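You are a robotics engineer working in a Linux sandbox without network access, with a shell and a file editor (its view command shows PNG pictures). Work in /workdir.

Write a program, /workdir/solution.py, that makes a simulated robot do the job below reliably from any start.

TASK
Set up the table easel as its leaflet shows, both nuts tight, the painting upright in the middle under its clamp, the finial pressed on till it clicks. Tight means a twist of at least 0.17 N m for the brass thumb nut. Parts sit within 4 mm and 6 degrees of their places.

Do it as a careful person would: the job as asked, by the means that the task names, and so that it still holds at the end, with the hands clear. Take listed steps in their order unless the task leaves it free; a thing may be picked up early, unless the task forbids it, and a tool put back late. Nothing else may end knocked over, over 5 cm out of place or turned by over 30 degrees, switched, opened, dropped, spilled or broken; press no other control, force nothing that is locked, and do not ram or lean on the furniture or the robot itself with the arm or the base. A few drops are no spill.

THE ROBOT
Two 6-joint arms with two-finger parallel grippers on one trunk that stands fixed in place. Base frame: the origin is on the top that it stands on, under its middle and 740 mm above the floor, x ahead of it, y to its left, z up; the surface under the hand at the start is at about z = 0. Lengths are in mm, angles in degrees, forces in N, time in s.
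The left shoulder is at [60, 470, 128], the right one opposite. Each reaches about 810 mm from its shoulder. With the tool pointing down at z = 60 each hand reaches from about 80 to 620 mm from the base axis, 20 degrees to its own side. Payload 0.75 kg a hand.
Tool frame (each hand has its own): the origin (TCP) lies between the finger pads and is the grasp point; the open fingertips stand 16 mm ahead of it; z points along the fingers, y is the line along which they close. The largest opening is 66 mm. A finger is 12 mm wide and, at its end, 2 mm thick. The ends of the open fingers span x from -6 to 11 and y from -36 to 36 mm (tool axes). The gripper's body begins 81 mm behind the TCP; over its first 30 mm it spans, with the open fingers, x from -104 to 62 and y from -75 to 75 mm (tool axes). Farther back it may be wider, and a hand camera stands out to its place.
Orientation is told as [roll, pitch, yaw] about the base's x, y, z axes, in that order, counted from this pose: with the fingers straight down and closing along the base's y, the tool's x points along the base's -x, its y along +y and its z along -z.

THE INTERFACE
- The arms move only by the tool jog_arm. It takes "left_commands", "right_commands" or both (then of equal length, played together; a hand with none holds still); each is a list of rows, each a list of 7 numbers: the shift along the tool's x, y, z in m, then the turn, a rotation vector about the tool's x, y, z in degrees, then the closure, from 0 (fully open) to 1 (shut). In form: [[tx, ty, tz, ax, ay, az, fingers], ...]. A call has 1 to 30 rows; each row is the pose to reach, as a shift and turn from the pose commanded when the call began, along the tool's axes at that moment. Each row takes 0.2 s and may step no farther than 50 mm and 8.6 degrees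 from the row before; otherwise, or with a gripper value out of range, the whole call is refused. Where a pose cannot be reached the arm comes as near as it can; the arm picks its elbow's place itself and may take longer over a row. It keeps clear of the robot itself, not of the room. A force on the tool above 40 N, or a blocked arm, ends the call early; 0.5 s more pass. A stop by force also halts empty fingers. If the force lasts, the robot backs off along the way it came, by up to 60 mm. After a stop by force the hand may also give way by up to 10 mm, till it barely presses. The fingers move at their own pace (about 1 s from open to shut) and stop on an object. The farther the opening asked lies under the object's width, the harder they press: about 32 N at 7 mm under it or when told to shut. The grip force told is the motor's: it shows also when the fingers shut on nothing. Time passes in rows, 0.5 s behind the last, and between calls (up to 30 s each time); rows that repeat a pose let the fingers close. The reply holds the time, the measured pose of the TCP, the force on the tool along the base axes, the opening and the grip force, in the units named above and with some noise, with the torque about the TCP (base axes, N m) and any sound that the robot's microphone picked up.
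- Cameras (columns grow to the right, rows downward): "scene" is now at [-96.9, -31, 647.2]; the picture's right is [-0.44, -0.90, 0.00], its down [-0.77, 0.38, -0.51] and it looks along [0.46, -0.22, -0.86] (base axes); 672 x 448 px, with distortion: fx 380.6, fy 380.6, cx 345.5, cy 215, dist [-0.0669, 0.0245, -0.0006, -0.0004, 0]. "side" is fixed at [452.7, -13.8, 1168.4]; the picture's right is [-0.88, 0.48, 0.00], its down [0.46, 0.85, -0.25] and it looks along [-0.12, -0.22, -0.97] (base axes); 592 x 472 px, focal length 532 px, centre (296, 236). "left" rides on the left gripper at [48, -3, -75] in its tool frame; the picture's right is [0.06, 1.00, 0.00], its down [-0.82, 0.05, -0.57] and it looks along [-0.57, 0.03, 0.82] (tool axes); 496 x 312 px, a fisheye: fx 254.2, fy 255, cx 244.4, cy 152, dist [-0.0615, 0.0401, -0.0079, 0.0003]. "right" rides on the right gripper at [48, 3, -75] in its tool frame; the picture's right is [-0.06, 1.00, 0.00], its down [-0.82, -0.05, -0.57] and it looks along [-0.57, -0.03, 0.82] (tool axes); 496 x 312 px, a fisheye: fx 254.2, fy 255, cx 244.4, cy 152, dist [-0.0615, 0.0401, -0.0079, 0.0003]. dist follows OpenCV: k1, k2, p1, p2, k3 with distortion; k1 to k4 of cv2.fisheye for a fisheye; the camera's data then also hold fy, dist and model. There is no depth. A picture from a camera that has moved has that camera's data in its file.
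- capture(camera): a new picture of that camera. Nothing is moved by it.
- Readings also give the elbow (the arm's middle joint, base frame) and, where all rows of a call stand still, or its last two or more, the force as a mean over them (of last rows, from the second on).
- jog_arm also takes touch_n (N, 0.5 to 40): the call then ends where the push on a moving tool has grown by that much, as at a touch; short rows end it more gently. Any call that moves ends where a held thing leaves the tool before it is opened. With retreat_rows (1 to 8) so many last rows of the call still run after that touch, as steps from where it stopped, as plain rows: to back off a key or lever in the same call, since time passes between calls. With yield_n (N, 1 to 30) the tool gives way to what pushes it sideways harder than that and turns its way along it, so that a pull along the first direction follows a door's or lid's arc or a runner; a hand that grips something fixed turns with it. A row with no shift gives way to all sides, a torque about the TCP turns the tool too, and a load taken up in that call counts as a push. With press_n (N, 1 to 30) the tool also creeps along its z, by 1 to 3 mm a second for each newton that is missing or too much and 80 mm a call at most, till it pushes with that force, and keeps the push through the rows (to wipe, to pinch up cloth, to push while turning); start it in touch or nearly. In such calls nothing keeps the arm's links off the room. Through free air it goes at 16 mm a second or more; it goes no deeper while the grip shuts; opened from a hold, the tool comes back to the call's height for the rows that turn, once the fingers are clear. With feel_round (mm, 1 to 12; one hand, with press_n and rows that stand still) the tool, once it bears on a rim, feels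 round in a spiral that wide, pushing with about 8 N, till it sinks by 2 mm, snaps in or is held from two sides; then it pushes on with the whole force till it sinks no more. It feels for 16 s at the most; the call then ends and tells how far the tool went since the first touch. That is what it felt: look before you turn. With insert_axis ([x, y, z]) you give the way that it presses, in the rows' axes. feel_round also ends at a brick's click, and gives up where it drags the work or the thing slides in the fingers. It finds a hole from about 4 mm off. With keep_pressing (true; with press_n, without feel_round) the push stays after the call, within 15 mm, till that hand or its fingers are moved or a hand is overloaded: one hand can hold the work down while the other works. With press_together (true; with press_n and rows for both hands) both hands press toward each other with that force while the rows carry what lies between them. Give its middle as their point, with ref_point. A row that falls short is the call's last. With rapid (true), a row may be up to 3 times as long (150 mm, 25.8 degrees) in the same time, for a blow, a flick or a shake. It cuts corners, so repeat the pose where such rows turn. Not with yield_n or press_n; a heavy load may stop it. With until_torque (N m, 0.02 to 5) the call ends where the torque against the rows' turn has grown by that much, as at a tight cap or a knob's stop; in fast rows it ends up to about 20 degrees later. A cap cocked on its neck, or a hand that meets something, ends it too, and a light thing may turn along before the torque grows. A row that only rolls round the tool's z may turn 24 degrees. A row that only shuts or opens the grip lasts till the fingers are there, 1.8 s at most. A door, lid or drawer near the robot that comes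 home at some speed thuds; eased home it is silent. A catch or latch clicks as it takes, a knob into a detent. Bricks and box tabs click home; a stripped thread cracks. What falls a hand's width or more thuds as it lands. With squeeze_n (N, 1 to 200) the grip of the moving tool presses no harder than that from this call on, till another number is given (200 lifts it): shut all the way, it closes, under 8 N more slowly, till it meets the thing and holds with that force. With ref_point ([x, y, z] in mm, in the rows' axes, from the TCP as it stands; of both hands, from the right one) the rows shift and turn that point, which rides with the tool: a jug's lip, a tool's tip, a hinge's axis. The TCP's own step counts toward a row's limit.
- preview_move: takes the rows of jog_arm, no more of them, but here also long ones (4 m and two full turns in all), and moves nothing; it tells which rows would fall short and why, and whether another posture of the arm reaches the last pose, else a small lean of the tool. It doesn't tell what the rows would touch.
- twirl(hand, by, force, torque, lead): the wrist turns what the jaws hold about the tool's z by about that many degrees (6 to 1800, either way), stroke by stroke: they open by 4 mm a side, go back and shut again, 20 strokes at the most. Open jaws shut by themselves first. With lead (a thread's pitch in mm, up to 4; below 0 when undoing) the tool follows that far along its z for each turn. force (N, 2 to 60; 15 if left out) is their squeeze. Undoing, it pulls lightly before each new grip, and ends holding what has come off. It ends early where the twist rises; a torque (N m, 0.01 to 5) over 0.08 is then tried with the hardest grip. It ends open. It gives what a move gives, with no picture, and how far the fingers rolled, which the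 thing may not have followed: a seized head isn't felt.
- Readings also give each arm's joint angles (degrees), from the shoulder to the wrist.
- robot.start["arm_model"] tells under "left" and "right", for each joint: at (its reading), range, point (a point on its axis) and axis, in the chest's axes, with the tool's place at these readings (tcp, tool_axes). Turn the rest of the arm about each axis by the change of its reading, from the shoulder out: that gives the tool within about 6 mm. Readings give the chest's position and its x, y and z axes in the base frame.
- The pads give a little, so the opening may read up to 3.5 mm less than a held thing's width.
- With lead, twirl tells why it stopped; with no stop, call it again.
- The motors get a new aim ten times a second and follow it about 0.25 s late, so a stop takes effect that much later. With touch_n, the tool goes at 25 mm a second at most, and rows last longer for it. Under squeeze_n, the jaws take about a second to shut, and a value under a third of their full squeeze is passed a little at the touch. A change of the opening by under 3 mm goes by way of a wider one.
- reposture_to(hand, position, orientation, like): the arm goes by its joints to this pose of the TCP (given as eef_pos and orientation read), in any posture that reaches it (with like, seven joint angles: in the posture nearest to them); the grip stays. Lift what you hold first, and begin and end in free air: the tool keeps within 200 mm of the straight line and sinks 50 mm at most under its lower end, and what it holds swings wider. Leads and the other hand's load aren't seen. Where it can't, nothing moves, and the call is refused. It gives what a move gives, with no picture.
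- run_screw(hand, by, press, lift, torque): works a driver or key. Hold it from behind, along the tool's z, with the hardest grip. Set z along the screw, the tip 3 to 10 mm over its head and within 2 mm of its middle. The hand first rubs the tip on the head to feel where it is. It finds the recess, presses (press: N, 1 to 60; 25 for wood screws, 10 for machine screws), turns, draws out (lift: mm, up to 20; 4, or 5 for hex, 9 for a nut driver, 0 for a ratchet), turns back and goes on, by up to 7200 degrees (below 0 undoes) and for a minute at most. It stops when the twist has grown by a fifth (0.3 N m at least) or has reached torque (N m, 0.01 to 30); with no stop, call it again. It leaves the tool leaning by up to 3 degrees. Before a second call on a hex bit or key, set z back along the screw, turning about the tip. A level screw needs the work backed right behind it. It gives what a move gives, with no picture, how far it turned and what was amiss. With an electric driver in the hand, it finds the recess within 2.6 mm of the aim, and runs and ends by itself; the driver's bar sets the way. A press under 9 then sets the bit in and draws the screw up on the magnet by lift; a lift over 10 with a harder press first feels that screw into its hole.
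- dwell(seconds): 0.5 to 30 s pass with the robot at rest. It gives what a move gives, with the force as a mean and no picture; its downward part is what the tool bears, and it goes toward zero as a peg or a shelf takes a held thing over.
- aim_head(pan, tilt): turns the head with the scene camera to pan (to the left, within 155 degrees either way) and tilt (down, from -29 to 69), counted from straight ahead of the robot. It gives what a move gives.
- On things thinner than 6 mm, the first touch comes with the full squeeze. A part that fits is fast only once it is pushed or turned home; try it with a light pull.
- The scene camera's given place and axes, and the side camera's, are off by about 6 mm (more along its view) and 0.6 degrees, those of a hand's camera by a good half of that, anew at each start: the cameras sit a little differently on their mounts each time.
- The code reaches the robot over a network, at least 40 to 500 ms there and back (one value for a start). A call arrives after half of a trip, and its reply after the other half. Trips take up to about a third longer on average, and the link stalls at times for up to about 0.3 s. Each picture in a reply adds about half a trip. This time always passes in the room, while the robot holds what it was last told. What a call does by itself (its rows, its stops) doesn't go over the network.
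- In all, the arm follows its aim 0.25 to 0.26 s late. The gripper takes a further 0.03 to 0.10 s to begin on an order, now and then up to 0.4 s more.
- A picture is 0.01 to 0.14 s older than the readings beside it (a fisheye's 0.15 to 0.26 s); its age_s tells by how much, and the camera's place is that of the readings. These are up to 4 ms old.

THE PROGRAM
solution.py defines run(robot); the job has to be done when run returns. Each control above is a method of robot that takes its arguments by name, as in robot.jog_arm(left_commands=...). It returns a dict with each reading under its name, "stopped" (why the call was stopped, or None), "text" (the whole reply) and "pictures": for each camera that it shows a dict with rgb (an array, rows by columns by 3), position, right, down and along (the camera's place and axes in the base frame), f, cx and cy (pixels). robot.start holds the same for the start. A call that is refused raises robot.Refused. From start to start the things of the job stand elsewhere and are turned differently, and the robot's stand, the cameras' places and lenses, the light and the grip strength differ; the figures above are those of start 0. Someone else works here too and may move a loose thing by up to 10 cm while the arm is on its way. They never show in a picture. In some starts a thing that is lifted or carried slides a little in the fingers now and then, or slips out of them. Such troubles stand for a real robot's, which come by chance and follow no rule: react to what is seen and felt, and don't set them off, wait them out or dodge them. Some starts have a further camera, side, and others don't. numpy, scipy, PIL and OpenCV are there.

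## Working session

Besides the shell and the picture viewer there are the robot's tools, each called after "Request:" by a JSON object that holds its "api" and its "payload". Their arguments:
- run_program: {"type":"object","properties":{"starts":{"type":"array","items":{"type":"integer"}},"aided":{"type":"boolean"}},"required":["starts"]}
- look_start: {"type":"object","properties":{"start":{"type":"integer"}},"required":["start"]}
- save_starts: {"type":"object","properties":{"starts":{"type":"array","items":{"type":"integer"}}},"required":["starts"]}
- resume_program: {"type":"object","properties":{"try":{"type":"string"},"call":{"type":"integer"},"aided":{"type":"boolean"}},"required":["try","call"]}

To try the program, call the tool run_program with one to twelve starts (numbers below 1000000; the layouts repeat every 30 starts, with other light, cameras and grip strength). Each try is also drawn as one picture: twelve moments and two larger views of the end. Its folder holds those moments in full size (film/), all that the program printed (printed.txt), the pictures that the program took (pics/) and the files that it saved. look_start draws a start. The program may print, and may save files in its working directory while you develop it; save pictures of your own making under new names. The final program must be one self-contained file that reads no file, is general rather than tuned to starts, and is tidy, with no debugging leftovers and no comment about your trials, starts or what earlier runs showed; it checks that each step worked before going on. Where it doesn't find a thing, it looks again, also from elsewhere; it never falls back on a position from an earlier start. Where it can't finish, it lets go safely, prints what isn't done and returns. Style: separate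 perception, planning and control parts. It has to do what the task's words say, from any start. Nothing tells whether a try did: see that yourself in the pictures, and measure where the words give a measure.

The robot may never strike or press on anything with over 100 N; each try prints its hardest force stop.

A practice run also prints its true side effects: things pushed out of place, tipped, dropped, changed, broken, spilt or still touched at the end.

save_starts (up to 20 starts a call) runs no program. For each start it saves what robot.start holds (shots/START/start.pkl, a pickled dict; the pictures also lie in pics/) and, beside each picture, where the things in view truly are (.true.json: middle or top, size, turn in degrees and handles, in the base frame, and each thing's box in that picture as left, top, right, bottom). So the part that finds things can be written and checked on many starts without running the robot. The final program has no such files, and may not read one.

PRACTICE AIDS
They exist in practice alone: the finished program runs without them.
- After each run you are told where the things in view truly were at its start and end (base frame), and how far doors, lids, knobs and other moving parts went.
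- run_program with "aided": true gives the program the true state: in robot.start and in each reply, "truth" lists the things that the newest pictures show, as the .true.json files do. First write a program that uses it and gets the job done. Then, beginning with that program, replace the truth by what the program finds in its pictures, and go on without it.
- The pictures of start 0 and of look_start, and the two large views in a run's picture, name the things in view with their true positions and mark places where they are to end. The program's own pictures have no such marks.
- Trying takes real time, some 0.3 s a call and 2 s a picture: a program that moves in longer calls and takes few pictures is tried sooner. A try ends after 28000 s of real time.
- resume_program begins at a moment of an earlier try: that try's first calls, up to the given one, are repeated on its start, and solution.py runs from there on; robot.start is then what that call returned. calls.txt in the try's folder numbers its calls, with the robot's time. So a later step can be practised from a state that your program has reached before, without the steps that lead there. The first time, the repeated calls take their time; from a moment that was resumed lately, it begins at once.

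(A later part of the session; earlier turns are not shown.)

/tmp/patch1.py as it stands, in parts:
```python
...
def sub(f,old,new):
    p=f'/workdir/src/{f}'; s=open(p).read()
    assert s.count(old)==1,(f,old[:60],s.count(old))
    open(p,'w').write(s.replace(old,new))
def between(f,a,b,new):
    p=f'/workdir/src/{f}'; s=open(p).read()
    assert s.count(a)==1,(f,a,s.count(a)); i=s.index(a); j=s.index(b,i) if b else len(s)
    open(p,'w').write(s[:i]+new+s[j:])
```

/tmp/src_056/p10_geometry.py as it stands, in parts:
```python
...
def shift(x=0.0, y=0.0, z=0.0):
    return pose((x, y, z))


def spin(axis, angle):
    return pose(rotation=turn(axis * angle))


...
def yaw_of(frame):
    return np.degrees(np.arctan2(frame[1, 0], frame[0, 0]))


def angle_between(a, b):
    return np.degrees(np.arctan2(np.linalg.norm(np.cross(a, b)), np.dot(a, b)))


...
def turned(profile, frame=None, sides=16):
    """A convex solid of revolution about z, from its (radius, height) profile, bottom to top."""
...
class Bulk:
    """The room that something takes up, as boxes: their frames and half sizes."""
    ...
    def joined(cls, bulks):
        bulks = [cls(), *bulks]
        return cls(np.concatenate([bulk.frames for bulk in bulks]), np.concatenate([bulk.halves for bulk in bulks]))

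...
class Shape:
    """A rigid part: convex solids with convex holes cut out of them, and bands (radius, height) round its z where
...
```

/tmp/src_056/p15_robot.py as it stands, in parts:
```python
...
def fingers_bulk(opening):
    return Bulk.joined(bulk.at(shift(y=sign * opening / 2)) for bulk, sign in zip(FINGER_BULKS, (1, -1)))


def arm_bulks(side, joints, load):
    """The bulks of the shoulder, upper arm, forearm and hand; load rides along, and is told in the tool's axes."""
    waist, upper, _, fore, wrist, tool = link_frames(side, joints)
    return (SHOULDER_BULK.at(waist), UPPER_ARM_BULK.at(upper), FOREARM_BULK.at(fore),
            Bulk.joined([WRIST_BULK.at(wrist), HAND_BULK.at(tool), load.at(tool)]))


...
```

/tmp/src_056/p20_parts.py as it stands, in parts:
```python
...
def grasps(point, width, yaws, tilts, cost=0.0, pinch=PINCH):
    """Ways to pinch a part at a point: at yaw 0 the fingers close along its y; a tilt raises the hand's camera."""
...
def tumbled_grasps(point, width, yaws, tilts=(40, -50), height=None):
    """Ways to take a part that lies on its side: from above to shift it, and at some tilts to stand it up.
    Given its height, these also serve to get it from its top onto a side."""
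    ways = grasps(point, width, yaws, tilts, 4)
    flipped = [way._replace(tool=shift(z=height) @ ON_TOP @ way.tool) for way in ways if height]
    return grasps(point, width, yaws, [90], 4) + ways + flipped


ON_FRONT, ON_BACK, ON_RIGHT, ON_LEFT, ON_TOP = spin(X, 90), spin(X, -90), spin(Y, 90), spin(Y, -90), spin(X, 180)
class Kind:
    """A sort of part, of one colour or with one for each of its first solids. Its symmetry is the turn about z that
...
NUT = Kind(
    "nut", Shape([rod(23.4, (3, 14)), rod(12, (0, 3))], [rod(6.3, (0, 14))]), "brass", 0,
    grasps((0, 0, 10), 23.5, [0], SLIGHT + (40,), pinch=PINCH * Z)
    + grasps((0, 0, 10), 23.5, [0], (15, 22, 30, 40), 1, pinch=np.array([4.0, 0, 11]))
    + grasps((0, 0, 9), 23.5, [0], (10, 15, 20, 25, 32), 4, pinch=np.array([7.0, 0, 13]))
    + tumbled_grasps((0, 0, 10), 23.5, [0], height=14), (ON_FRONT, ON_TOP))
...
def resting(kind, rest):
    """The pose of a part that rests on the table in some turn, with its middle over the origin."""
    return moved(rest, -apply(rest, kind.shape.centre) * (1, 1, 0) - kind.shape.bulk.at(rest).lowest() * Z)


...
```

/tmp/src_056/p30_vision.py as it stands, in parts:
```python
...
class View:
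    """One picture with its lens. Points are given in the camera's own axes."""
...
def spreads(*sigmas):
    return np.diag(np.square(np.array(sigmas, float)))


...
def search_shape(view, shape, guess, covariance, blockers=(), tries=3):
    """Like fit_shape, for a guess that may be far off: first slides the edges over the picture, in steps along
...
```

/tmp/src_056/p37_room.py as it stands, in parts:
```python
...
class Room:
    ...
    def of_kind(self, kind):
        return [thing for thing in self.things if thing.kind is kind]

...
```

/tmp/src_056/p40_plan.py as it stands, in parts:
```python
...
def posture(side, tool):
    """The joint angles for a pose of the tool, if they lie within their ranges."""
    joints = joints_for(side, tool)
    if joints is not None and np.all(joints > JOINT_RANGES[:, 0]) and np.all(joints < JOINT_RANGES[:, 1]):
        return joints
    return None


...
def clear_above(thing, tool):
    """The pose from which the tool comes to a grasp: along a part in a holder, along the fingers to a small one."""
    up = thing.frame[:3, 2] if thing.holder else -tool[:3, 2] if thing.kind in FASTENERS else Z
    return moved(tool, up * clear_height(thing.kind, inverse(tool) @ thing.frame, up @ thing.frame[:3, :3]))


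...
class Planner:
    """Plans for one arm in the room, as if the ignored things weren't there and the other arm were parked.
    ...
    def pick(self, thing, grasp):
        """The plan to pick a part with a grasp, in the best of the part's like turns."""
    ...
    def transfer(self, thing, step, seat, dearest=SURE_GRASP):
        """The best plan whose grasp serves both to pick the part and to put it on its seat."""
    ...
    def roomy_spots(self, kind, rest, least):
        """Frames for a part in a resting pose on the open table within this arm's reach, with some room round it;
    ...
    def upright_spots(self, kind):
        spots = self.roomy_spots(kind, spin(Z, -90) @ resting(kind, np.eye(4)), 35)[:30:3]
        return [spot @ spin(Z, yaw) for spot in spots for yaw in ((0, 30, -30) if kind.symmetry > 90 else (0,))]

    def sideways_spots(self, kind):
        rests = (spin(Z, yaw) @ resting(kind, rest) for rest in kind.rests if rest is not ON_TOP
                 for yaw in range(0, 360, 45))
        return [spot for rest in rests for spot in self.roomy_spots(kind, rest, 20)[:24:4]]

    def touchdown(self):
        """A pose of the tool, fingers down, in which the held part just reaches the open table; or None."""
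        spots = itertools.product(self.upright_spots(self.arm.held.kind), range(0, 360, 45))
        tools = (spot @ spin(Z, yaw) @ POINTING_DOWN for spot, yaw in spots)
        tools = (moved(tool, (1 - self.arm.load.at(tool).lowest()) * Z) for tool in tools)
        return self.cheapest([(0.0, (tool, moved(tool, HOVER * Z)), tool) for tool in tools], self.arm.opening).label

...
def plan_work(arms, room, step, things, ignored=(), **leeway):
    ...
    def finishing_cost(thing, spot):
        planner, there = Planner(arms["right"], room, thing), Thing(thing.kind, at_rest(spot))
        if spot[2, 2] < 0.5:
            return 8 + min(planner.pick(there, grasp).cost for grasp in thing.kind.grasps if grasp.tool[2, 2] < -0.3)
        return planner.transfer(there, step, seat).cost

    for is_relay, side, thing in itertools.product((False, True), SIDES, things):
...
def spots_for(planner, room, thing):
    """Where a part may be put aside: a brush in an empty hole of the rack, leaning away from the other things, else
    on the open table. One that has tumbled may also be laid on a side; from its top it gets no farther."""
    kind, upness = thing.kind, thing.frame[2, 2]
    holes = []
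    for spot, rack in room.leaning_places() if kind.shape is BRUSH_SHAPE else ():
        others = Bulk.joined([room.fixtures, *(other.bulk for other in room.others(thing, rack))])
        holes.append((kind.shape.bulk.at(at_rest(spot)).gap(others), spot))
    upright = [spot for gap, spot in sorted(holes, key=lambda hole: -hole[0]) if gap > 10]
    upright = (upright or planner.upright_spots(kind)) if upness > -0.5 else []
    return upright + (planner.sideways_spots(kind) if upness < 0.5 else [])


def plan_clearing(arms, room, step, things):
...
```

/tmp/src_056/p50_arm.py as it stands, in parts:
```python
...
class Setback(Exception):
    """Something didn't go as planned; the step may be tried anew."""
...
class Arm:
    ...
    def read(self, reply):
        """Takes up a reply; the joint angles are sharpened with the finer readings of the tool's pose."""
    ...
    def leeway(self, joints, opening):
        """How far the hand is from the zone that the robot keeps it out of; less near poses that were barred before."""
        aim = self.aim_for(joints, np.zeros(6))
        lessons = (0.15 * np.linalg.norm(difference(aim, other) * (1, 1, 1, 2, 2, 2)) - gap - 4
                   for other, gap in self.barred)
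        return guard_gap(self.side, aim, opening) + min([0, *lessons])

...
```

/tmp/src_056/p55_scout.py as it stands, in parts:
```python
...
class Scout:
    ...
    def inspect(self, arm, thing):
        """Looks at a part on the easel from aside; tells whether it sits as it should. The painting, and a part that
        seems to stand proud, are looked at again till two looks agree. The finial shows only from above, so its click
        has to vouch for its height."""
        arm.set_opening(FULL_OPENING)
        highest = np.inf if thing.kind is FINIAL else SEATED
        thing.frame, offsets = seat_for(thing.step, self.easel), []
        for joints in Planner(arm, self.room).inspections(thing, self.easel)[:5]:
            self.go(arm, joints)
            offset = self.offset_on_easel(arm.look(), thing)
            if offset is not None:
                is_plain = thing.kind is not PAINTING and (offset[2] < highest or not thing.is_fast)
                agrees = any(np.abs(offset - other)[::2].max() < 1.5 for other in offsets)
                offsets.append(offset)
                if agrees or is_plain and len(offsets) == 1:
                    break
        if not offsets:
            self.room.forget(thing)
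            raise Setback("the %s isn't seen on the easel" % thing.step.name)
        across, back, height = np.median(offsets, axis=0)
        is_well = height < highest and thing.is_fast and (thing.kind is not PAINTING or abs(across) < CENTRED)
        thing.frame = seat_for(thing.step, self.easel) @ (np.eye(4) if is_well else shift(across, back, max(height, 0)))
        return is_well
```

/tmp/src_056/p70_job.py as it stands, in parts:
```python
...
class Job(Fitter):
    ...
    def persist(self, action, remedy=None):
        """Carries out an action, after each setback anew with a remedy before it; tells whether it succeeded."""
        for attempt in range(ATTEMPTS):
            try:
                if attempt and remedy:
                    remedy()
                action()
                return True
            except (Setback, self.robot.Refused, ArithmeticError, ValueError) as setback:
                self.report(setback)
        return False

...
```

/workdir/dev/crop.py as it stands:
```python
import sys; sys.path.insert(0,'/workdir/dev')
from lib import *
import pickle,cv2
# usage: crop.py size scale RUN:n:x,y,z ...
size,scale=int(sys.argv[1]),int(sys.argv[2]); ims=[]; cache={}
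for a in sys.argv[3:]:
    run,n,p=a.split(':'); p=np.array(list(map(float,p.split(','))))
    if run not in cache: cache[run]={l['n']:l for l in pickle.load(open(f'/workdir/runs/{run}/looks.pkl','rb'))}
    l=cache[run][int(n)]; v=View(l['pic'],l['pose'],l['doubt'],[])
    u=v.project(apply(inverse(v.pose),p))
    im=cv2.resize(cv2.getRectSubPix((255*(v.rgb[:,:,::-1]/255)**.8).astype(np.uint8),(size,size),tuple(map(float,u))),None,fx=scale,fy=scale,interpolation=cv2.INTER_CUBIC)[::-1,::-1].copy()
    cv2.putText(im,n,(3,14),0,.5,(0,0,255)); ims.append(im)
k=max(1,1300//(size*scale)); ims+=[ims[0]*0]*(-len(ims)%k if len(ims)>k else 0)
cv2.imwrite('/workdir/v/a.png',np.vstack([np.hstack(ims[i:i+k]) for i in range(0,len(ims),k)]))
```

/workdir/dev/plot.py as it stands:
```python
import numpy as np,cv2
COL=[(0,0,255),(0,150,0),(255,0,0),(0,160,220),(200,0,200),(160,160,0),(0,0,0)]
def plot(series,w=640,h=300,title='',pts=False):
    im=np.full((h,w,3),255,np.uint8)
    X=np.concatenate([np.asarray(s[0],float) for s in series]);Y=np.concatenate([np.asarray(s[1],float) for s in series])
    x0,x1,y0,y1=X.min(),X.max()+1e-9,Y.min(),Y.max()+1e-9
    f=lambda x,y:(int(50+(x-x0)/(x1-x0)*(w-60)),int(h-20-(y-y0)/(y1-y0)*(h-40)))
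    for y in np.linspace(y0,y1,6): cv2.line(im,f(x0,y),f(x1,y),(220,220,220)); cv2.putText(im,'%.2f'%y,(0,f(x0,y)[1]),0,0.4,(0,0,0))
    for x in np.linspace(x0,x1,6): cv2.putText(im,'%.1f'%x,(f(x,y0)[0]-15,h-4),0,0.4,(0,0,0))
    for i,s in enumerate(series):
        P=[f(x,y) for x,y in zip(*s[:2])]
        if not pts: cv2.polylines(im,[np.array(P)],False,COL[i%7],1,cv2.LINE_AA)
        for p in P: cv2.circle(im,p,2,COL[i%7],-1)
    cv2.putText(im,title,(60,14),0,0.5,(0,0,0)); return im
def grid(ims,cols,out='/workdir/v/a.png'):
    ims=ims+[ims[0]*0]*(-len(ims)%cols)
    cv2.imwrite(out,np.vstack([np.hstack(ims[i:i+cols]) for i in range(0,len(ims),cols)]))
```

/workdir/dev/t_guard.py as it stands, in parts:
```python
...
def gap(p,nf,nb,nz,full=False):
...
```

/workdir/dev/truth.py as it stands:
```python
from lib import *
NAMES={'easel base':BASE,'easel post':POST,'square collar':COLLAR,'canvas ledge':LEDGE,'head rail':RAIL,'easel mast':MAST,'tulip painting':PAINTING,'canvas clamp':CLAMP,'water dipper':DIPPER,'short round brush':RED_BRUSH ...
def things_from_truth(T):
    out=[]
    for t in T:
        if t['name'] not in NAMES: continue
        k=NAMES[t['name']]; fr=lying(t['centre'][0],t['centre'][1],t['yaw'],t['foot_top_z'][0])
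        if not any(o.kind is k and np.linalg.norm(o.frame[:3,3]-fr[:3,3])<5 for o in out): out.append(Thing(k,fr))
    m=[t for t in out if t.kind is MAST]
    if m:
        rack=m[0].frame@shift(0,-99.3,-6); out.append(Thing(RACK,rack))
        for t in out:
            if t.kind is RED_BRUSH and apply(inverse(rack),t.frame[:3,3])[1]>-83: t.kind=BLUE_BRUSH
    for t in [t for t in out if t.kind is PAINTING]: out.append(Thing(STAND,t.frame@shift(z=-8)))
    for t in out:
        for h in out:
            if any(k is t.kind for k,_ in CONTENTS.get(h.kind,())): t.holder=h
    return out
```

```bash
cd /workdir && cat > dev/t_608.py <<'EOF'
import sys; sys.path.insert(0,'/workdir/dev')
import lib as L
from lib import *
import pickle
def load(path):
    class Up(pickle.Unpickler):
        def persistent_load(s,n): return None if n=='robot' else getattr(L,n)
    return Up(open(path,'rb')).load()
_,job=load('/workdir/runs/056_start608/ck_7.pkl'); room=job.room; arm=job.arms['right']
th=[t for t in room.of_kind(NUT) if t.step is None][0]; th.frame=shift(145.5,-543.5)
print('wall',room.wall[:2,3],yaw_of(room.wall),room.wall_margin)
p=Planner(arm,room,th,play=9); op=32.5
for g in NUT.grasps[5:]:
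    out=[]
    for k,like in enumerate(NUT.turns):
        tool=th.frame@like@g.tool; row=[]
        for T in (tool,clear_above(th,tool)):
            q=posture('right',T)
            if q is None: break
            sh,up,fo,ha=arm_bulks('right',q,Bulk())
            row.append((Bulk.joined([up,fo,ha]).gap(p.obstacles),ha.gap(Bulk.joined([sh,up])),arm.leeway(q,op)+2,fingers_bulk(op).at(T).gap(p.obstacles)+2.5))
        if len(row)==2: out.append((np.min(row),k*7.5,np.min(row,0).round(1),q.round()))
    print('tilt %.0f cost %.1f'%(angle_between(g.tool[:3,2],-Z),g.cost),*[o[1:3] for o in sorted(out,key=lambda o:-o[0])[:3]])
EOF
python3 dev/t_608.py | sed 's/array//g'; sed -n 1,60p dev/t_guard.py | cut -c1-200
```

```text
wall [ 226.12  -647.511] 1.155927991577165 8.0
tilt 15 cost 1.4 (330.0, ([-2.4, 45.4, -7.3,  5.3])) (337.5, ([  3.7,  44.4, -11.6,   3. ])) (345.0, ([  8.1,  43.5, -15.8,   0.9]))
tilt 28 cost 1.6 (165.0, ([ 1.2, 30.1, -7.7,  1.4])) (172.5, ([ 10.3,  27.7, -10.3,   0.1])) (180.0, ([ 20.9,  25.2, -13. ,  -0.9]))
tilt 22 cost 1.6 (337.5, ([-2.8, 55.4, -4.1,  2.6])) (345.0, ([ 3.6, 53.9, -8.2,  0.5])) (352.5, ([ 11.6,  52.2, -12.3,  -1.2]))
tilt 30 cost 1.9 (345.0, ([-1.2, 60. ,  0.1,  0.8])) (352.5, ([ 9.1, 60. , -4. , -0.3])) (0.0, ([20.7, 60. , -8.2, -1.3]))
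tilt 40 cost 2.1 (352.5, ([ 6.2, 60. ,  2.8,  0.5])) (0.0, ([19.2, 60. , -0.3, -0.8])) (7.5, ([21.5, 60. , -3.7, -1.9]))
tilt 10 cost 4.3 (330.0, ([ 2.8, 41. , -9.2,  8.1])) (322.5, ([-10.6,  42. ,  -4.8,   9.5])) (337.5, ([  7.3,  40.2, -13.6,   6.4]))
tilt 15 cost 4.4 (330.0, ([-4.1, 48.8, -3.9,  8.6])) (337.5, ([ 2.5, 47.8, -8.1,  6.2])) (345.0, ([  7.2,  46.7, -12.3,   3.9]))
tilt 20 cost 4.6 (337.5, ([-2.2, 55.6, -2.7,  5.9])) (345.0, ([ 4. , 54.2, -6.8,  3.7])) (352.5, ([ 11.8,  52.5, -11. ,   1.7]))
tilt 25 cost 4.7 (345.0, ([ 1. , 60. , -1.5,  3.5])) (352.5, ([10.2, 59.8, -5.6,  1.5])) (337.5, ([-7.4, 60. ,  2.6,  5.7]))
tilt 32 cost 4.9 (352.5, ([ 8.1, 60. ,  1.5,  1.7])) (0.0, ([20.6, 60. , -2.8,  0.5])) (345.0, ([-3. , 60. ,  5.3,  3.3]))
tilt 40 cost 5.1 (352.5, ([ 6.3, 60. ,  1.1, -0.6])) (0.0, ([20.3, 60. , -2. , -1.8])) (7.5, ([22.9, 60. , -5.2, -2.8]))
tilt 140 cost 5.1
tilt 90 cost 6.6 (352.5, ([ 0.7, 60. ,  6.1, -0.6])) (0.0, ([-13.5,  60. ,   6. ,  -2. ])) (345.0, ([-26.7,  60. ,   6.2,   1.2]))
tilt 50 cost 6.8 (187.5, ([28.8, 60. , -6.6, -2.5])) (195.0, ([28.7, 60. , -9.9, -3.4])) (202.5, ([ 21.5,  55.4, -13.3,  -4. ]))
tilt 130 cost 6.8
import sys; sys.path.insert(0,'/workdir/dev')
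from lib import *
D=sum((pickle.load(open(f'/workdir/runs/046_start{s}/guard.pkl','rb')) for s in (1,2)),[])
H=[d for d in D if 'body' in d['why'] and d['row']>0]; K=[d for d in D if d['why']=='ok']
T=np.array([d['T'] for d in H+K]); OP=np.array([d['op'] for d in H+K]); hit=np.arange(len(T))<len(H)
def gap(p,nf,nb,nz,full=False):
    B=p[:4*(nf+nb)].reshape(-1,4); Zs=p[4*(nf+nb):].reshape(nz,6)
    P=np.broadcast_to(B[:,:3],(len(T),len(B),3)).copy(); P[:,:nf,1]+=OP[:,None]/2
    P=np.concatenate([P,P*(1,-1,1)],axis=1); r=np.r_[B[:,3],B[:,3]]
    c=np.einsum('tij,tbj->tbi',T[:,:3,:3],P)+T[:,None,:3,3]-[60,-470,0]
    g=[]
    for cx,cz,hx,hy,hz,rad in Zs:
        q=np.abs(c-[cx,0,cz])-[hx,hy,hz]
        g.append(np.linalg.norm(np.maximum(q,0),axis=2)+np.minimum(q.max(axis=2),0)-rad-r)
    g=np.concatenate(g,axis=1)
    return g if full else g.min(axis=1)
def res(p,p0,*n):
    g=gap(p,*n); return np.r_[np.where(hit,g,np.minimum(g,0)),(p-p0)/60]
if __name__=='__main__':
  rng=np.random.default_rng(int(sys.argv[1]))
  F=[[2,3,5,10],[2,10,-25,20],[0,20,-55,25]]; Bd=[[-5,50,-110,35],[-70,5,-115,30],[40,0,-85,25],[0,20,-150,35]]
  for nf,nb,zs in ((2,3,[[0,60,50,40,20,50]]),(3,3,[[0,60,50,40,20,50]]),(3,4,[[0,60,50,40,20,50],[0,5,70,70,5,20]]),(3,4,[[0,60,50,40,20,50],[0,128,10,20,10,30]])):
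    best=None; n=(nf,nb,len(zs)); p0=np.r_[np.ravel(F[:nf]),np.ravel(Bd[:nb]),np.ravel(zs)].astype(float)
    for k in range(4):
        s=(p0 if best is None or k%2 else best.x)+rng.normal(size=len(p0))*6*(k>0)
        r=least_squares(res,s,args=(p0,*n),loss='soft_l1',f_scale=2,max_nfev=40)
        if best is None or r.cost<best.cost: best=r
    g=gap(best.x,*n); print(n,'rms %.1f'%g[hit].std(),np.percentile(g[hit],[0,1,10,90,99,100]).round(1),'okmin %.1f'%g[~hit].min(),list(best.x.round().astype(int).tolist()),flush=True)
```

```bash
cd /workdir && grep -n "^def turned" -A26 src/p10_geometry.py; grep -n "^class Shape" -A48 src/p10_geometry.py; R=056_start623; python3 dev/crop.py 80 4 $R:336:424,-414,10 $R:334:424,-414,10 $R:480:304,-209,176 $R:482:304,-209,176
```

```text
161:def turned(profile, frame=None, sides=16):
162-    """A convex solid of revolution about z, from its (radius, height) profile, bottom to top."""
163-    profile = np.array(profile, float)
164-    around = np.arange(sides) * 2 * np.pi / sides
165-    normals, offsets, rings, creases = [Z, -Z], [profile[-1, 1], -profile[0, 1]], [], []
166-    for (r0, z0), (r1, z1) in zip(profile, profile[1:]):
167-        slope = (r1 - r0) / (z1 - z0)
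168-        side = unit(np.c_[np.cos(around), np.sin(around), np.full(sides, -slope)])
169-        normals.extend(side)
170-        offsets.extend([(0.99 * r0 - slope * z0) / np.hypot(1, slope)] * sides)
171-        for share in spread(np.hypot(r1 - r0, z1 - z0), Convex.SPACING):
172-            rings.append((r0 + share * (r1 - r0), z0 + share * (z1 - z0), slope))
173-    runs = unit(np.r_[[(1, 0)], np.diff(profile, axis=0), [(-1, 0)]])
174-    for (radius, height), *pair in zip(profile, runs, runs[1:]):
175-        count = int(np.clip(2 * np.pi * radius / Convex.SPACING, 16, 48))
176-        for angle in np.arange(count) * 2 * np.pi / count:
177-            out = np.array([np.cos(angle), np.sin(angle), 0])
178-            creases.append((radius * out + height * Z, np.cross(Z, out), *(up * out - wide * Z for wide, up in pair)))
179-    return Convex(normals, offsets, np.array(creases).transpose(1, 0, 2), frame, rings)
180-
181-
182-def rod(diameter, zs, x=0.0, y=0.0, frame=None):
183-    place = shift(x, y) if frame is None else frame @ shift(x, y)
184-    return turned([(diameter / 2, zs[0]), (diameter / 2, zs[1])], place)
185-
186-
187-class Bulk:
230:class Shape:
231-    """A rigid part: convex solids with convex holes cut out of them, and bands (radius, height) round its z where
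232-    its colour changes."""
233-
234-    def __init__(self, solids, holes=(), bands=()):
235-        self.solids, self.holes = list(solids), list(holes)
236-        around = np.array([turn(Z * angle) @ X for angle in range(0, 360, 15)])
237-        self.bands = [(radius * around + height * Z, np.cross(Z, around), around) for radius, height in bands]
238-        pieces = self.solids + self.holes
239-        points, tangents, face_a, face_b = (np.concatenate([getattr(piece, name) for piece in pieces])
240-                                            for name in ("points", "tangents", "face_a", "face_b"))
241-        corners = [unit(i * face_a + j * face_b) for i, j in itertools.product((1, -1), repeat=2)]
242-        filled = np.array([self.contains(points + 0.4 * corner) for corner in corners])
243-        is_crease = filled.sum(axis=0) % 2 == 1
244-        outward = unit(sum(np.where(inside[:, None], -corner, corner) for inside, corner in zip(filled, corners)))
245-        self.points, self.tangents, self.outward = (part[is_crease] for part in (points, tangents, outward))
246-        self.faces = np.array([face_a, face_b])[:, is_crease]
247-        hull = np.concatenate([solid.points for solid in self.solids])
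248-        self.low, self.high = hull.min(axis=0), hull.max(axis=0)
249-        self.centre = (self.low + self.high) / 2
250-        self.radius = np.linalg.norm(self.high - self.low) / 2
251-        self.bulk = Bulk(np.array([solid.frame @ pose(solid.bounds.mean(axis=0)) for solid in self.solids]),
252-                         np.array([np.ptp(solid.bounds, axis=0) / 2 for solid in self.solids]))
253-
254-    def distance(self, points):
255-        return np.min([solid.distance(points) for solid in self.solids], axis=0)
256-
257-    def contains(self, points):
258-        inside = self.distance(points) < 0
259-        for hole in self.holes:
260-            inside &= hole.distance(points) > 0
261-        return inside
262-
263-    def edges(self, eye):
264-        """Sharp creases and outlines as they may show from eye: points, tangents, outward directions."""
265-        is_sharp = (self.faces[0] * self.faces[1]).sum(axis=1) < 0.5
266-        is_outline = (self.faces * (eye - self.points)).sum(axis=2).prod(axis=0) < 0
267-        parts = [tuple(part[is_sharp | is_outline] for part in (self.points, self.tangents, self.outward)), *self.bands]
268-        for solid in self.solids:
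269-            if len(solid.rings):
270-                points, tangents, normals = solid.outline(eye)
271-                free = ~self.contains(points + 0.3 * normals)
272-                parts.append((points[free], tangents[free], normals[free]))
273-        return tuple(np.concatenate(part) for part in zip(*parts))
274-
275-    def hides(self, points, eye):
276-        """Whether the shape lies between the points and the eye."""
277-        directions = eye - points
278-        length = np.linalg.norm(directions, axis=1)Traceback (most recent call last):
  File "/workdir/dev/crop.py", line 9, in <module>
    l=cache[run][int(n)]; v=View(l['pic'],l['pose'],l['doubt'],[])
      ~~~~~~~~~~^^^^^^^^
KeyError: 480
```

View /workdir/v/a.png

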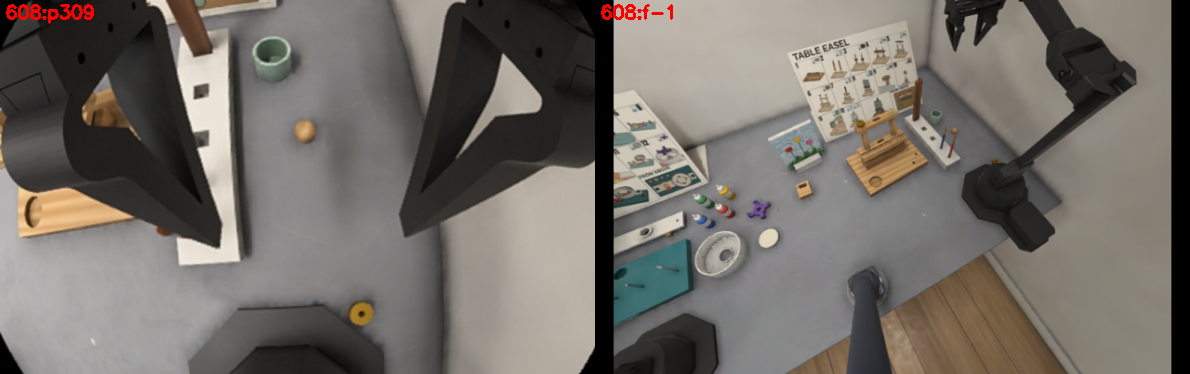

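```bash
cd /workdir && sed -i "s|cache\[run\]={l\['n'\]:l for l in pickle.load(open(f'/workdir/runs/{run}/looks.pkl','rb'))}|cache[run]={l['n']:l for f in ('fits','looks') for l in pickle.load(open(f'/workdir/runs/{run}/{f}.pkl','rb'))}|; s|l\['doubt'\],\[\])|None,[])|" dev/crop.py && grep -n "FITS.append\|LOOKS.append" dev/wrap.py | cut -c1-260; R=056_start623; python3 dev/crop.py 80 4 $R:336:424,-414,10 $R:344:304,-209,205 $R:480:304,-209,176 $R:482:304,-209,176 $R:523:304,-209,176 $R:330:289,-109,176 $R:259:289,-109,182 $R:635:304,-209,176
```

```text
40:        FITS.append(dict(n=P.n,pic=P.pic,pose=view.pose,kind=kindof(shape),guess=guess,cov=cov,fit=tuple(f),blockers=[(kindof(a) if a not in FINGERS else FINGERS.index(a),b) for a,b in blockers]))
69:        fi(f,view,hiding); LOOKS.append(dict(n=P.n,pic=P.pic,pose=view.pose,doubt=view.doubt,blockers=[(FINGERS.index(a),b) for a,b in view.blockers],hiding=(hiding.frames,hiding.halves),things=[(KINDS[id(t.kind)],t.frame,t.is_rough) for t in P.job.room.thi
```

View /workdir/v/a.png

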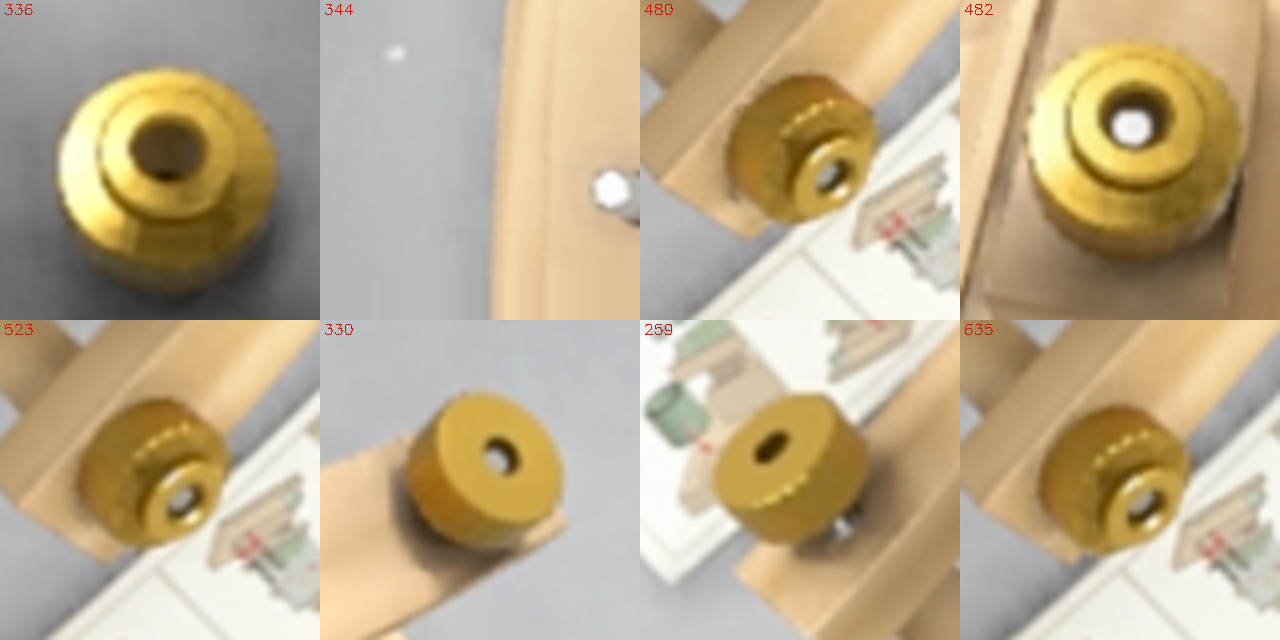

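```bash
cd /workdir && cat > dev/t_nut2.py <<'EOF'
import sys; sys.path.insert(0,'/workdir/dev')
import lib as L
from lib import *
import pickle,glob
def mk(zb,rc,zc,rh,hole=6.3):
    s=Shape([turned([(rc,zc),(11.7,zb),(11.7,14)]) if rc else rod(23.4,(zb,14)),rod(2*rh,(0,zc))],[rod(hole,(0,14))])
    return Kind('nut',s,'brass',0,(),(ON_FRONT,ON_TOP))
F=pickle.load(open('/workdir/runs/056_start623/fits.pkl','rb'))
def bl(f): return [((FINGERS[a] if isinstance(a,int) else getattr(L,a).shape),b) for a,b in f['blockers']]
print({f['kind'] for f in F})
sel={}
for f in F:
    if f['kind']=='NUT' and f['n'] in (224,226,241,259,330,261,336,334,480,482,523,635): sel.setdefault(f['n'],f)
for par in ((3,0,3,6),(5,9.5,3.5,7),(5,9.5,3,7),(5.5,9.5,3.5,7),(6,9.5,4,7),(6,9.5,3,7),(5,9,3,6.5),(5,9,3,7.5),(4.5,9,3,7)):
    k=mk(*par); out=[]
    for n,f in sorted(sel.items()):
        v=View(f['pic'],f['pose'],None,[]); g=f['fit'][0]; g=g@shift(z=3.5 if n>400 else 0)
        r=[search_shape(v,k.shape,fr,spreads(1.5,1.5,.5 if n in (224,226,241,334,336) else 1.5,1,1,.1),bl(f)) for fr in (g,g@shift(z=14)@ON_TOP)]
        out.append('%2d/%2d'%(r[0].evidence,r[1].evidence))
    print(par,' '.join(out))
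print(sorted(sel))
EOF
python3 dev/t_nut2.py; grep -n "evidence" src/p30_vision.py
```

```text
{'painting', 'head rail', 'rack', 'mast', 'ledge', 'base', 'post', 'clamp', 'leaflet', 'dipper', 'collar', 'fingers', 'nut', 'finial', 'stand'}
(3, 0, 3, 6) 
(5, 9.5, 3.5, 7) 
(5, 9.5, 3, 7) 
(5.5, 9.5, 3.5, 7) 
(6, 9.5, 4, 7) 
(6, 9.5, 3, 7) 
(5, 9, 3, 6.5) 
(5, 9, 3, 7.5) 
(4.5, 9, 3, 7) 
[]
199:    def evidence(self):
263:    return max(zip(fits, aways), key=lambda pair: pair[0].evidence - 0.3 * pair[1] @ prior @ pair[1])[0]
```

```bash
cd /workdir && sed -i "s/=='NUT'/=='nut'/; s/getattr(L,a).shape/KN[a].shape/; s/^def bl/KN={k.name:k for k in vars(L).values() if isinstance(k,Kind)}\ndef bl/; /^print({f/d" dev/t_nut2.py && python3 dev/t_nut2.py; sed -n 190,281p src/p30_vision.py
```

```text
(3, 0, 3, 6) 19/ 0 19/ 0 24/ 7 16/-8 23/ 4 27/ 2 21/17  5/ 0 14/ 8 -1/ 8 16/10 13/12
(5, 9.5, 3.5, 7) 20/-10 18/-16 23/ 0 31/-2 28/ 2 31/ 1 18/21 13/12  9/ 8 -4/16  8/ 6 16/15
(5, 9.5, 3, 7) 20/-10 18/-17 23/ 1 31/-2 28/ 0 31/ 2 16/21 13/15  9/ 9 -5/14  8/10 16/17
(5.5, 9.5, 3.5, 7) 22/-12 16/-19 23/ 1 23/-12 18/-4 29/-8  8/18 14/17 18/ 6  0/14 13/ 7 17/14
(6, 9.5, 4, 7) 23/-14 16/-23 23/ 0 22/-13 16/-9 19/-10  6/14 13/17 16/ 6  1/ 8 15/ 9 16/11
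(6, 9.5, 3, 7) 22/-13 16/-22 23/ 1 29/-11 16/-10 24/-10  6/15 13/18 13/ 7  0/10  7/ 8 18/16
(5, 9, 3, 6.5) 20/-11 18/-21 23/ 2 31/-2 28/ 0 31/ 3 16/18 13/ 9  9/16 -4/11  8/ 5 16/ 6
(5, 9, 3, 7.5) 20/-10 18/-20 23/ 0 26/-7 28/-1 32/-1 16/ 6 13/ 8  9/13 -4/16  8/14 16/18
(4.5, 9, 3, 7) 19/-6 20/-14 25/ 1 33/ 2 32/ 0 33/ 9 19/31 13/16 13/15  0/17 12/12 22/25
[224, 226, 241, 259, 261, 330, 334, 336, 480, 482, 523, 635]
# Of a part in the fingers, told in the tool's axes at the pinch: as it was taken, or maybe slipped.
GRIP = spreads(0.9, 0.5, 0.7, 1.5, 2.5, 1.5)
SLIP = spreads(3, 0.6, 4, 1.5, 5, 1.5)


class Fit(collections.namedtuple("Fit", "frame covariance share count")):
    """A frame with its covariance, and the share and count of the edge points that were matched there."""

    @property
    def evidence(self):
        """How many more points were matched than a wrong fit may match by chance."""
        return self.count * (1 - 0.5 / max(self.share, 0.1))


def fit_shape(view, shape, guess, covariance, blockers=(), start=None, reaches=(5, 3.5, 2.5, 2, 1.5)):
    """Lays the shape's edges on the picture's. The guess and its covariance weigh in as prior knowledge."""
    prior = with_swell(covariance)
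    frame = guess if start is None else start
    information, matched = prior, np.zeros(1)
    for reach in reaches:
        points, tangents, outward = visible_edges(view, shape, frame, blockers)
        if len(points) < 8:
            return Fit(guess, covariance, 0.0, 0)
        pixels, normals = edge_pixels(view, frame, points, tangents)
        offsets, clearness = find_edges(view, pixels, normals, reach)
        rates = edge_rates(view, frame, points, normals, outward)
        away = np.r_[to_twist(inverse(guess) @ frame), 0]
        change = np.zeros(7)
        for softness in np.array([0.7, 0.45, 0.3, 0.3]) * reach:
            weights = clearness / (1 + ((offsets - rates @ change) / softness) ** 2) ** 2
            information = prior + rates.T @ (rates * weights[:, None])
            change = np.linalg.solve(information, rates.T @ (weights * offsets) - prior @ away)
        frame = frame @ from_twist(change[:6])
        matched = (clearness > 0.1) & (np.abs(offsets - rates @ change) < 0.8)
    return Fit(frame, np.linalg.inv(information)[:6, :6], matched.mean(), int(matched.sum()))


def search_shape(view, shape, guess, covariance, blockers=(), tries=3):
    """Like fit_shape, for a guess that may be far off: first slides the edges over the picture, in steps along
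    the doubt that changes their pattern the most."""
    points, tangents, _ = visible_edges(view, shape, guess, blockers)
    if len(points) < 8:
        return Fit(guess, covariance, 0.0, 0)
    every = max(1, len(points) // 150)
    points, tangents = points[::every], tangents[::every]
    root = np.linalg.cholesky(covariance)
    rates = pixel_rates(view, guess, points) @ root
    slide_rates = rates.mean(axis=0)
    _, gains, doubts = np.linalg.svd((rates - slide_rates).reshape(-1, 6) / np.sqrt(len(points)), full_matrices=False)
    scatter = slide_rates @ doubts[1:].T @ doubts[1:] @ slide_rates.T + np.eye(2)
    extent = np.minimum(np.ceil(3 * np.sqrt(np.diag(scatter))), MARGIN).astype(int)
    slides = np.stack(np.meshgrid(*(np.arange(-side, side + 1) for side in extent)), axis=-1).reshape(-1, 2)
    distances = np.einsum("ni,ij,nj->n", slides, np.linalg.inv(scatter), slides)
    twist_for_slide = root @ doubts[1:].T @ doubts[1:] @ slide_rates.T @ np.linalg.inv(scatter)
    count = min(int(2.7 * gains[0] / 1.3), 25)
    starts = []
    for amount in np.arange(-count, count + 1) * 2.7 / (count + 0.5):
        frame = guess @ from_twist(amount * root @ doubts[0])
        pixels, normals = edge_pixels(view, frame, points, tangents)
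        scores = view.slid_merits(pixels, normals, extent).ravel() * np.exp(-0.012 * (distances + amount ** 2))
        for _ in range(tries):
            best = scores.argmax()
            starts.append((scores[best], frame, pixels.mean(axis=0) + slides[best], twist_for_slide @ slides[best]))
            scores = scores * (np.abs(slides - slides[best]).max(axis=1) > 3)
    fits = [fit_shape(view, shape, guess, covariance, blockers, reaches=(3, 2.5, 2, 1.5))]
    for _, frame, aim, twist in sorted(starts, key=lambda start: -start[0])[:tries]:
        frame = moved(frame, guess[:3, :3] @ twist[:3]) @ pose(rotation=turn(twist[3:]))
        centre = apply(frame, points.mean(axis=0))
        miss = aim - view.project(apply(frame, points)).mean(axis=0)
        frame = moved(frame, view.rays(view.project(centre) + miss) * np.linalg.norm(centre) - centre)
        fits.append(fit_shape(view, shape, guess, covariance, blockers, frame))
    prior = np.linalg.inv(covariance)
    aways = [to_twist(inverse(guess) @ fit.frame) for fit in fits]
    return max(zip(fits, aways), key=lambda pair: pair[0].evidence - 0.3 * pair[1] @ prior @ pair[1])[0]


def locate(view, kind, frame, doubt, others=(), tries=3, rides_along=False):
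    """Searches for a part about a frame in the room, with the other things in the way; the fit is told in the room."""
    to_camera = inverse(view.pose)
    guess = to_camera @ frame
    blockers = view.blockers + [(other.kind.shape, to_camera @ other.frame) for other in others]
    covariance = doubt if rides_along else doubt + carried(view.doubt, guess)
    fit = search_shape(view, kind.shape, guess, covariance, blockers, tries)
    return fit._replace(frame=view.pose @ fit.frame)


def doubt_left(view, kind, frame, doubt, blockers, point):
    """The variances along a part's axes that would stay for a point of it if the view showed the part at frame."""
    points, tangents, outward = visible_edges(view, kind.shape, frame, blockers)
    rates = edge_rates(view, frame, points, edge_pixels(view, frame, points, tangents)[1], outward)
    trust = 0.5 * min(len(points) / 40, 1) ** 2
    return np.diag(carried(np.linalg.inv(with_swell(doubt) + trust * rates.T @ rates)[:6, :6], pose(point)))[:3]
```

```bash
cd /workdir && sed -i 's/^for par in .*/for par in ((4.5,9,3,7),(4,9,3,7),(4.5,9,2.5,7),(4,9,2.5,7),(4.5,8.5,3,7),(4.3,9,2.8,7)):/' dev/t_nut2.py && python3 dev/t_nut2.py; cat dev/t_tumble.py dev/t_upright.py
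```

```text
(4.5, 9, 3, 7) 19/-6 20/-14 25/ 1 33/ 2 32/ 0 33/ 9 19/31 13/16 13/15  0/17 12/12 22/25
(4, 9, 3, 7) 19/ 0 22/-6 24/ 0 29/-2 28/ 2 30/ 6 19/25 12/17 18/13 -7/15 15/13 17/24
(4.5, 9, 2.5, 7) 19/-4 20/-17 23/ 0 32/ 0 33/ 1 34/ 0 18/19 13/16 15/ 9  0/15 12/ 8 20/18
(4, 9, 2.5, 7) 19/ 1 22/-7 24/ 2 29/-3 27/ 0 30/ 6 19/29 13/17 18/15 -7/15 15/12 18/23
(4.5, 8.5, 3, 7) 19/-7 20/-15 25/ 1 34/ 2 32/ 0 33/ 9 19/31 13/14 12/16 -1/18 12/12 23/24
(4.3, 9, 2.8, 7) 19/-3 21/-11 25/ 1 31/ 2 30/ 1 33/10 19/29 12/19 17/13 -4/17 13/15 24/27
[224, 226, 241, 259, 261, 330, 334, 336, 480, 482, 523, 635]
import sys,time; sys.path.insert(0,'/workdir/dev')
from lib import *
from truth import things_from_truth
class FA(Arm):
    def __init__(s,side,off): s.side,s.offsets,s.barred,s.held,s.reading,s.trim,s.opening,s.closure=side,off,[],None,PARKED-off,np.zeros((2,6)),66,0
rng=np.random.default_rng(1); RN={id(getattr(sys.modules['lib'],n)):n[3:].lower() for n in 'ON_FRONT ON_BACK ON_RIGHT ON_LEFT ON_TOP'.split()}
for i in map(int,sys.argv[1:]):
  for rest in STEPS[i].kind.rests:
    res=[]; t0=time.time()
    for s in (0,4,7,13,22):
        room=Room(); room.things=things_from_truth(C.truth(s)); base=room.of_kind(BASE)[0]; base.step=BASE_STEP; room.easel['base']=base
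        room.wall,room.wall_margin=lying(250,-598 if s%30 in (10,13,14,16,17,23,24,28) else -645,0),8
        arms={k:FA(k,np.zeros(6)) for k in SIDES}
        for st in STEPS[:i]:
            c=[t for t in room.of_kind(st.kind) if t.step is None]
            th=c[0] if c else Thing(st.kind,None)
            if not c: room.things.append(th)
            th.frame=seat_for(st,room.easel); room.attach(th,st)
        st=STEPS[i]; c=[t for t in room.of_kind(st.kind) if t.step is None]
        home=c[0].frame[:2,3] if c else np.array([300,-450]); room.things=[t for t in room.things if t not in c]
        obst=Planner(arms['right'],room).obstacles
        for k in range(2000):
            fr=lying(*(home+rng.normal(size=2)*(30+k/10)),rng.uniform(0,360))@resting(st.kind,rest)
            if st.kind.shape.bulk.at(fr).gap(obst)>8: break
        th=Thing(st.kind,fr); room.things.append(th); out=''
        for _ in range(6):
            p=choose_work(arms,room,st)
            if p.cost==np.inf: out+='X'; break
            out+='L'*(p.side=='left')+('c' if p.thing is not th else 'T' if p.spot is None else 'r' if p.spot[2,2]>.5 else 's')
            if p.spot is None: break
            p.thing.frame=at_rest(p.spot); p.thing.holder=room.of_kind(RACK)[0] if is_hole(p.spot) else None
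        res.append(out)
    print(STEPS[i].name,RN[id(rest)],res,'%.0fs'%(time.time()-t0),flush=True)
import sys,glob,time; sys.path.insert(0,'/workdir/dev')
from lib import *
import lib as L
res=collections.defaultdict(list); t0=time.time()
for f in sys.argv[1:]:
    looks=pickle.load(open(f'/workdir/runs/{f}/looks.pkl','rb')); seen=collections.Counter()
    for lk in looks:
        if not lk['blockers']: continue
        v=View(lk['pic'],lk['pose'],lk['doubt'],[(FINGERS[i],b) for i,b in lk['blockers']])
        things=[Thing(getattr(L,k),fr) for k,fr,r in lk['things']]
        for th,(_,_,rough) in zip(things,lk['things']):
            if th.kind not in (NUT,FINIAL,DIPPER,COLLAR,CLAMP,LEDGE) or th.frame[2,3]>5 or rough or seen[th.kind]>3: continue
            F=Finder(v); others=[t for t in things if t is not th]
            d=np.linalg.norm(v.pose[:3,3]-th.middle)
            if d>260 or F.shown(th.kind,th.frame,others)[1]<.8: continue
            seen[th.kind]+=1; lim=round_about(th.middle,25)
            fs=[F.find(th.kind,upright_poses(th.kind),lim)]+[F.find(th.kind,tumbled_poses(th.kind,r),lim) for r in th.kind.rests]
            most=max(x.edges for x in fs)+1; sc=[x.merit+.5*x.edges/most for x in fs]
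            res[th.kind.name].append((round(sc[0]-max(sc[1:]),2),round(fs[0].merit-max(x.merit for x in fs[1:]),2),f[-3:],lk['n']))
    if time.time()-t0>400: break
for k,v in res.items(): print(k,len(v),'median %.2f (old %.2f)'%tuple(np.median([x[:2] for x in v],0)),[(float(a),float(b),c,d) for a,b,c,d in sorted(v)[:4]])
```

```bash
cd /workdir && python3 - <<'EOF'
exec(open('/tmp/patch1.py').read())
sub('p20_parts.py','''    "nut", Shape([rod(23.4, (3, 14)), rod(12, (0, 3))], [rod(6.3, (0, 14))]), "brass", 0,''',
'''    "nut", Shape([turned([(9, 3), (11.7, 4.4), (11.7, 14)]), rod(14, (0, 3))], [rod(6.3, (0, 14))]), "brass", 0,''')
sub('p20_parts.py','(10, 15, 20, 25, 32), 4,','(10, 15, 20, 25, 32, 40, 50), 4,')
sub('p20_parts.py','''    Given its height, these also serve to get it from its top onto a side."""
    ways = grasps(point, width, yaws, tilts, 4)
    flipped = [way._replace(tool=shift(z=height) @ ON_TOP @ way.tool) for way in ways if height]
''','''    Given its height, there are also ways to shift it as it lies on its top, and to get it from there onto a side."""
    ways = grasps(point, width, yaws, tilts, 4)
    flipped = [way._replace(tool=shift(z=height) @ ON_TOP @ way.tool)
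               for way in ways + grasps(point, width, yaws, (0, 20), 4) if height]
''')
sub('p40_plan.py','''        if spot[2, 2] < 0.5:
            return 8 + min(planner.pick(there, grasp).cost for grasp in thing.kind.grasps if grasp.tool[2, 2] < -0.3)
        return planner.transfer(there, step, seat).cost
''','''        if spot[2, 2] > 0.5:
            return planner.transfer(there, step, seat).cost
        extra, low, high = (8, -1.1, -0.3) if spot[2, 2] > -0.5 else (24, 0.3, 0.8)
        ways = (grasp for grasp in thing.kind.grasps if low < grasp.tool[2, 2] < high)
        return extra + min(planner.pick(there, grasp).cost for grasp in ways)
''')
between('p40_plan.py','    on the open table. One that has tumbled','    kind, upness','''    on the open table. One that has tumbled may also be laid as it lay, and from its top it only gets onto a side."""
''')
sub('p40_plan.py','''    upright = (upright or planner.upright_spots(kind)) if upness > -0.5 else []
    return upright + (planner.sideways_spots(kind) if upness < 0.5 else [])
''','''    upright = (upright or planner.upright_spots(kind)) if upness > -0.5 else []
    rests = [rest for rest in kind.rests if upness < rest[2, 2] + 0.5]
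    return upright + planner.tumbled_spots(kind, rests)
''')
between('p40_plan.py','    def sideways_spots','    def touchdown','''    def tumbled_spots(self, kind, rests):
        poses = (spin(Z, yaw) @ resting(kind, rest) for rest in rests
                 for yaw in range(0, (kind.symmetry or 1) if rest is ON_TOP else 360, 45))
        return [spot for rest in poses for spot in self.roomy_spots(kind, rest, 20)[:24:4]]

''')
sub('p55_scout.py','''            raise Setback("the %s isn't seen on the easel" % thing.step.name)''','''            raise Setback("the %s isn't seen on the easel" % thing.kind.name)''')
sub('p70_job.py','''            except (Setback, self.robot.Refused, ArithmeticError, ValueError) as setback:''','''            except Exception as setback:''')
EOF
sed -i "s/else 'r' if p.spot\[2,2\]>.5 else 's')/else 'r' if p.spot[2,2]>.5 else 's' if p.spot[2,2]>-.5 else 't')/" dev/t_tumble.py
(python3 dev/t_608.py | sed 's/array//g' | sed -n '11,13p'; python3 dev/t_tumble.py 7 12) > /tmp/o1.txt 2>&1 &
python3 dev/t_tumble.py 10 4 > /tmp/o2.txt 2>&1; wait; cat /tmp/o1.txt /tmp/o2.txt; grep -n "report" dev/wrap.py
```

```text
tilt 160 cost 4.6
tilt 25 cost 4.7 (345.0, ([ 1. , 60. , -1.5,  3.5])) (352.5, ([10.2, 59.8, -5.6,  1.5])) (337.5, ([-7.4, 60. ,  2.6,  5.7]))
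tilt 32 cost 4.9 (352.5, ([ 8.1, 60. ,  1.5,  1.7])) (0.0, ([20.6, 60. , -2.8,  0.5])) (345.0, ([-3. , 60. ,  5.3,  3.3]))
right nut front ['T', 'sT', 'sT', 'T', 'sT'] 31s
right nut top ['sT', 'sT', 'tLsT', 'tttttt', 'sT'] 104s
dipper front ['sT', 'T', 'T', 'sT', 'sT'] 30s
dipper top ['sLT', 'sLT', 'sLT', 'sT', 'sLT'] 68s
clamp top ['Ltttttt', 'LtLsrT', 'srT', 'Ltttttt', 'srT'] 71s
clamp front ['LrT', 'LrT', 'LrT', 'LrT', 'LrT'] 19s
clamp back ['X', 'LsrT', 'LsrT', 'LrT', 'LrT'] 43s
clamp right ['LsrT', 'LrT', 'LsrT', 'LsLrT', 'LrT'] 27s
clamp left ['LrT', 'LsrT', 'LrT', 'LrT', 'LrT'] 19s
ledge top ['LsT', 'LsT', 'LsT', 'LssT', 'LsT'] 19s
ledge right ['sT', 'T', 'LrT', 'LrT', 'T'] 11s
ledge left ['rT', 'T', 'LrT', 'T', 'T'] 9s
56:    def report(j,e):
59:    Job.report=report
```

```bash
cd /workdir && sed -i 's/else (24, 0.3, 0.8)/else (60, 0.3, 0.8)/' src/p40_plan.py; (python3 dev/t_608.py | sed 's/array//g' | grep "tilt [45]0"; python3 dev/t_tumble.py 7 ) > /tmp/o1.txt 2>&1 &
python3 dev/t_tumble.py 10 > /tmp/o2.txt 2>&1; wait; cat /tmp/o1.txt /tmp/o2.txt; sed -n 54,60p dev/wrap.py
```

```text
tilt 40 cost 2.1 (352.5, ([ 6.2, 60. ,  2.8,  0.5])) (0.0, ([19.2, 60. , -0.3, -0.8])) (7.5, ([21.5, 60. , -3.7, -1.9]))
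tilt 40 cost 5.1 (352.5, ([ 5.9, 60. ,  6.2,  2.5])) (0.0, ([16.4, 60. ,  2.9,  1.1])) (7.5, ([18.8, 60. , -0.6, -0.2]))
tilt 40 cost 5.1 (352.5, ([ 6.3, 60. ,  1.1, -0.6])) (0.0, ([20.3, 60. , -2. , -1.8])) (7.5, ([22.9, 60. , -5.2, -2.8]))
tilt 50 cost 5.4 (352.5, ([ 3.6, 60. , 10.8,  3.1])) (0.0, ([10.2, 60. ,  9. ,  1.5])) (22.5, ([-2.9, 60. , -2.7, -2.3]))
tilt 50 cost 6.8 (187.5, ([28.8, 60. , -6.6, -2.5])) (195.0, ([28.7, 60. , -9.9, -3.4])) (202.5, ([ 21.5,  55.4, -13.3,  -4. ]))
right nut front ['T', 'sT', 'sT', 'T', 'sT'] 32s
right nut top ['sT', 'sT', 'tLsT', 'tttttt', 'sT'] 99s
clamp top ['Ltttttt', 'LtLsrT', 'srT', 'Ltttttt', 'srT'] 73s
clamp front ['LrT', 'LrT', 'LrT', 'LrT', 'LrT'] 19s
clamp back ['X', 'LsrT', 'LsrT', 'LrT', 'LrT'] 38s
clamp right ['LsrT', 'LrT', 'LsrT', 'LsLrT', 'LrT'] 24s
clamp left ['LrT', 'LsrT', 'LrT', 'LrT', 'LrT'] 16s
        return r
    L.choose_work=choose_work
    def report(j,e):
        log('SETBACK',e)
        if not isinstance(e,Setback): log(traceback.format_exc()[-700:])
    Job.report=report
    m0_=Job.mount
```

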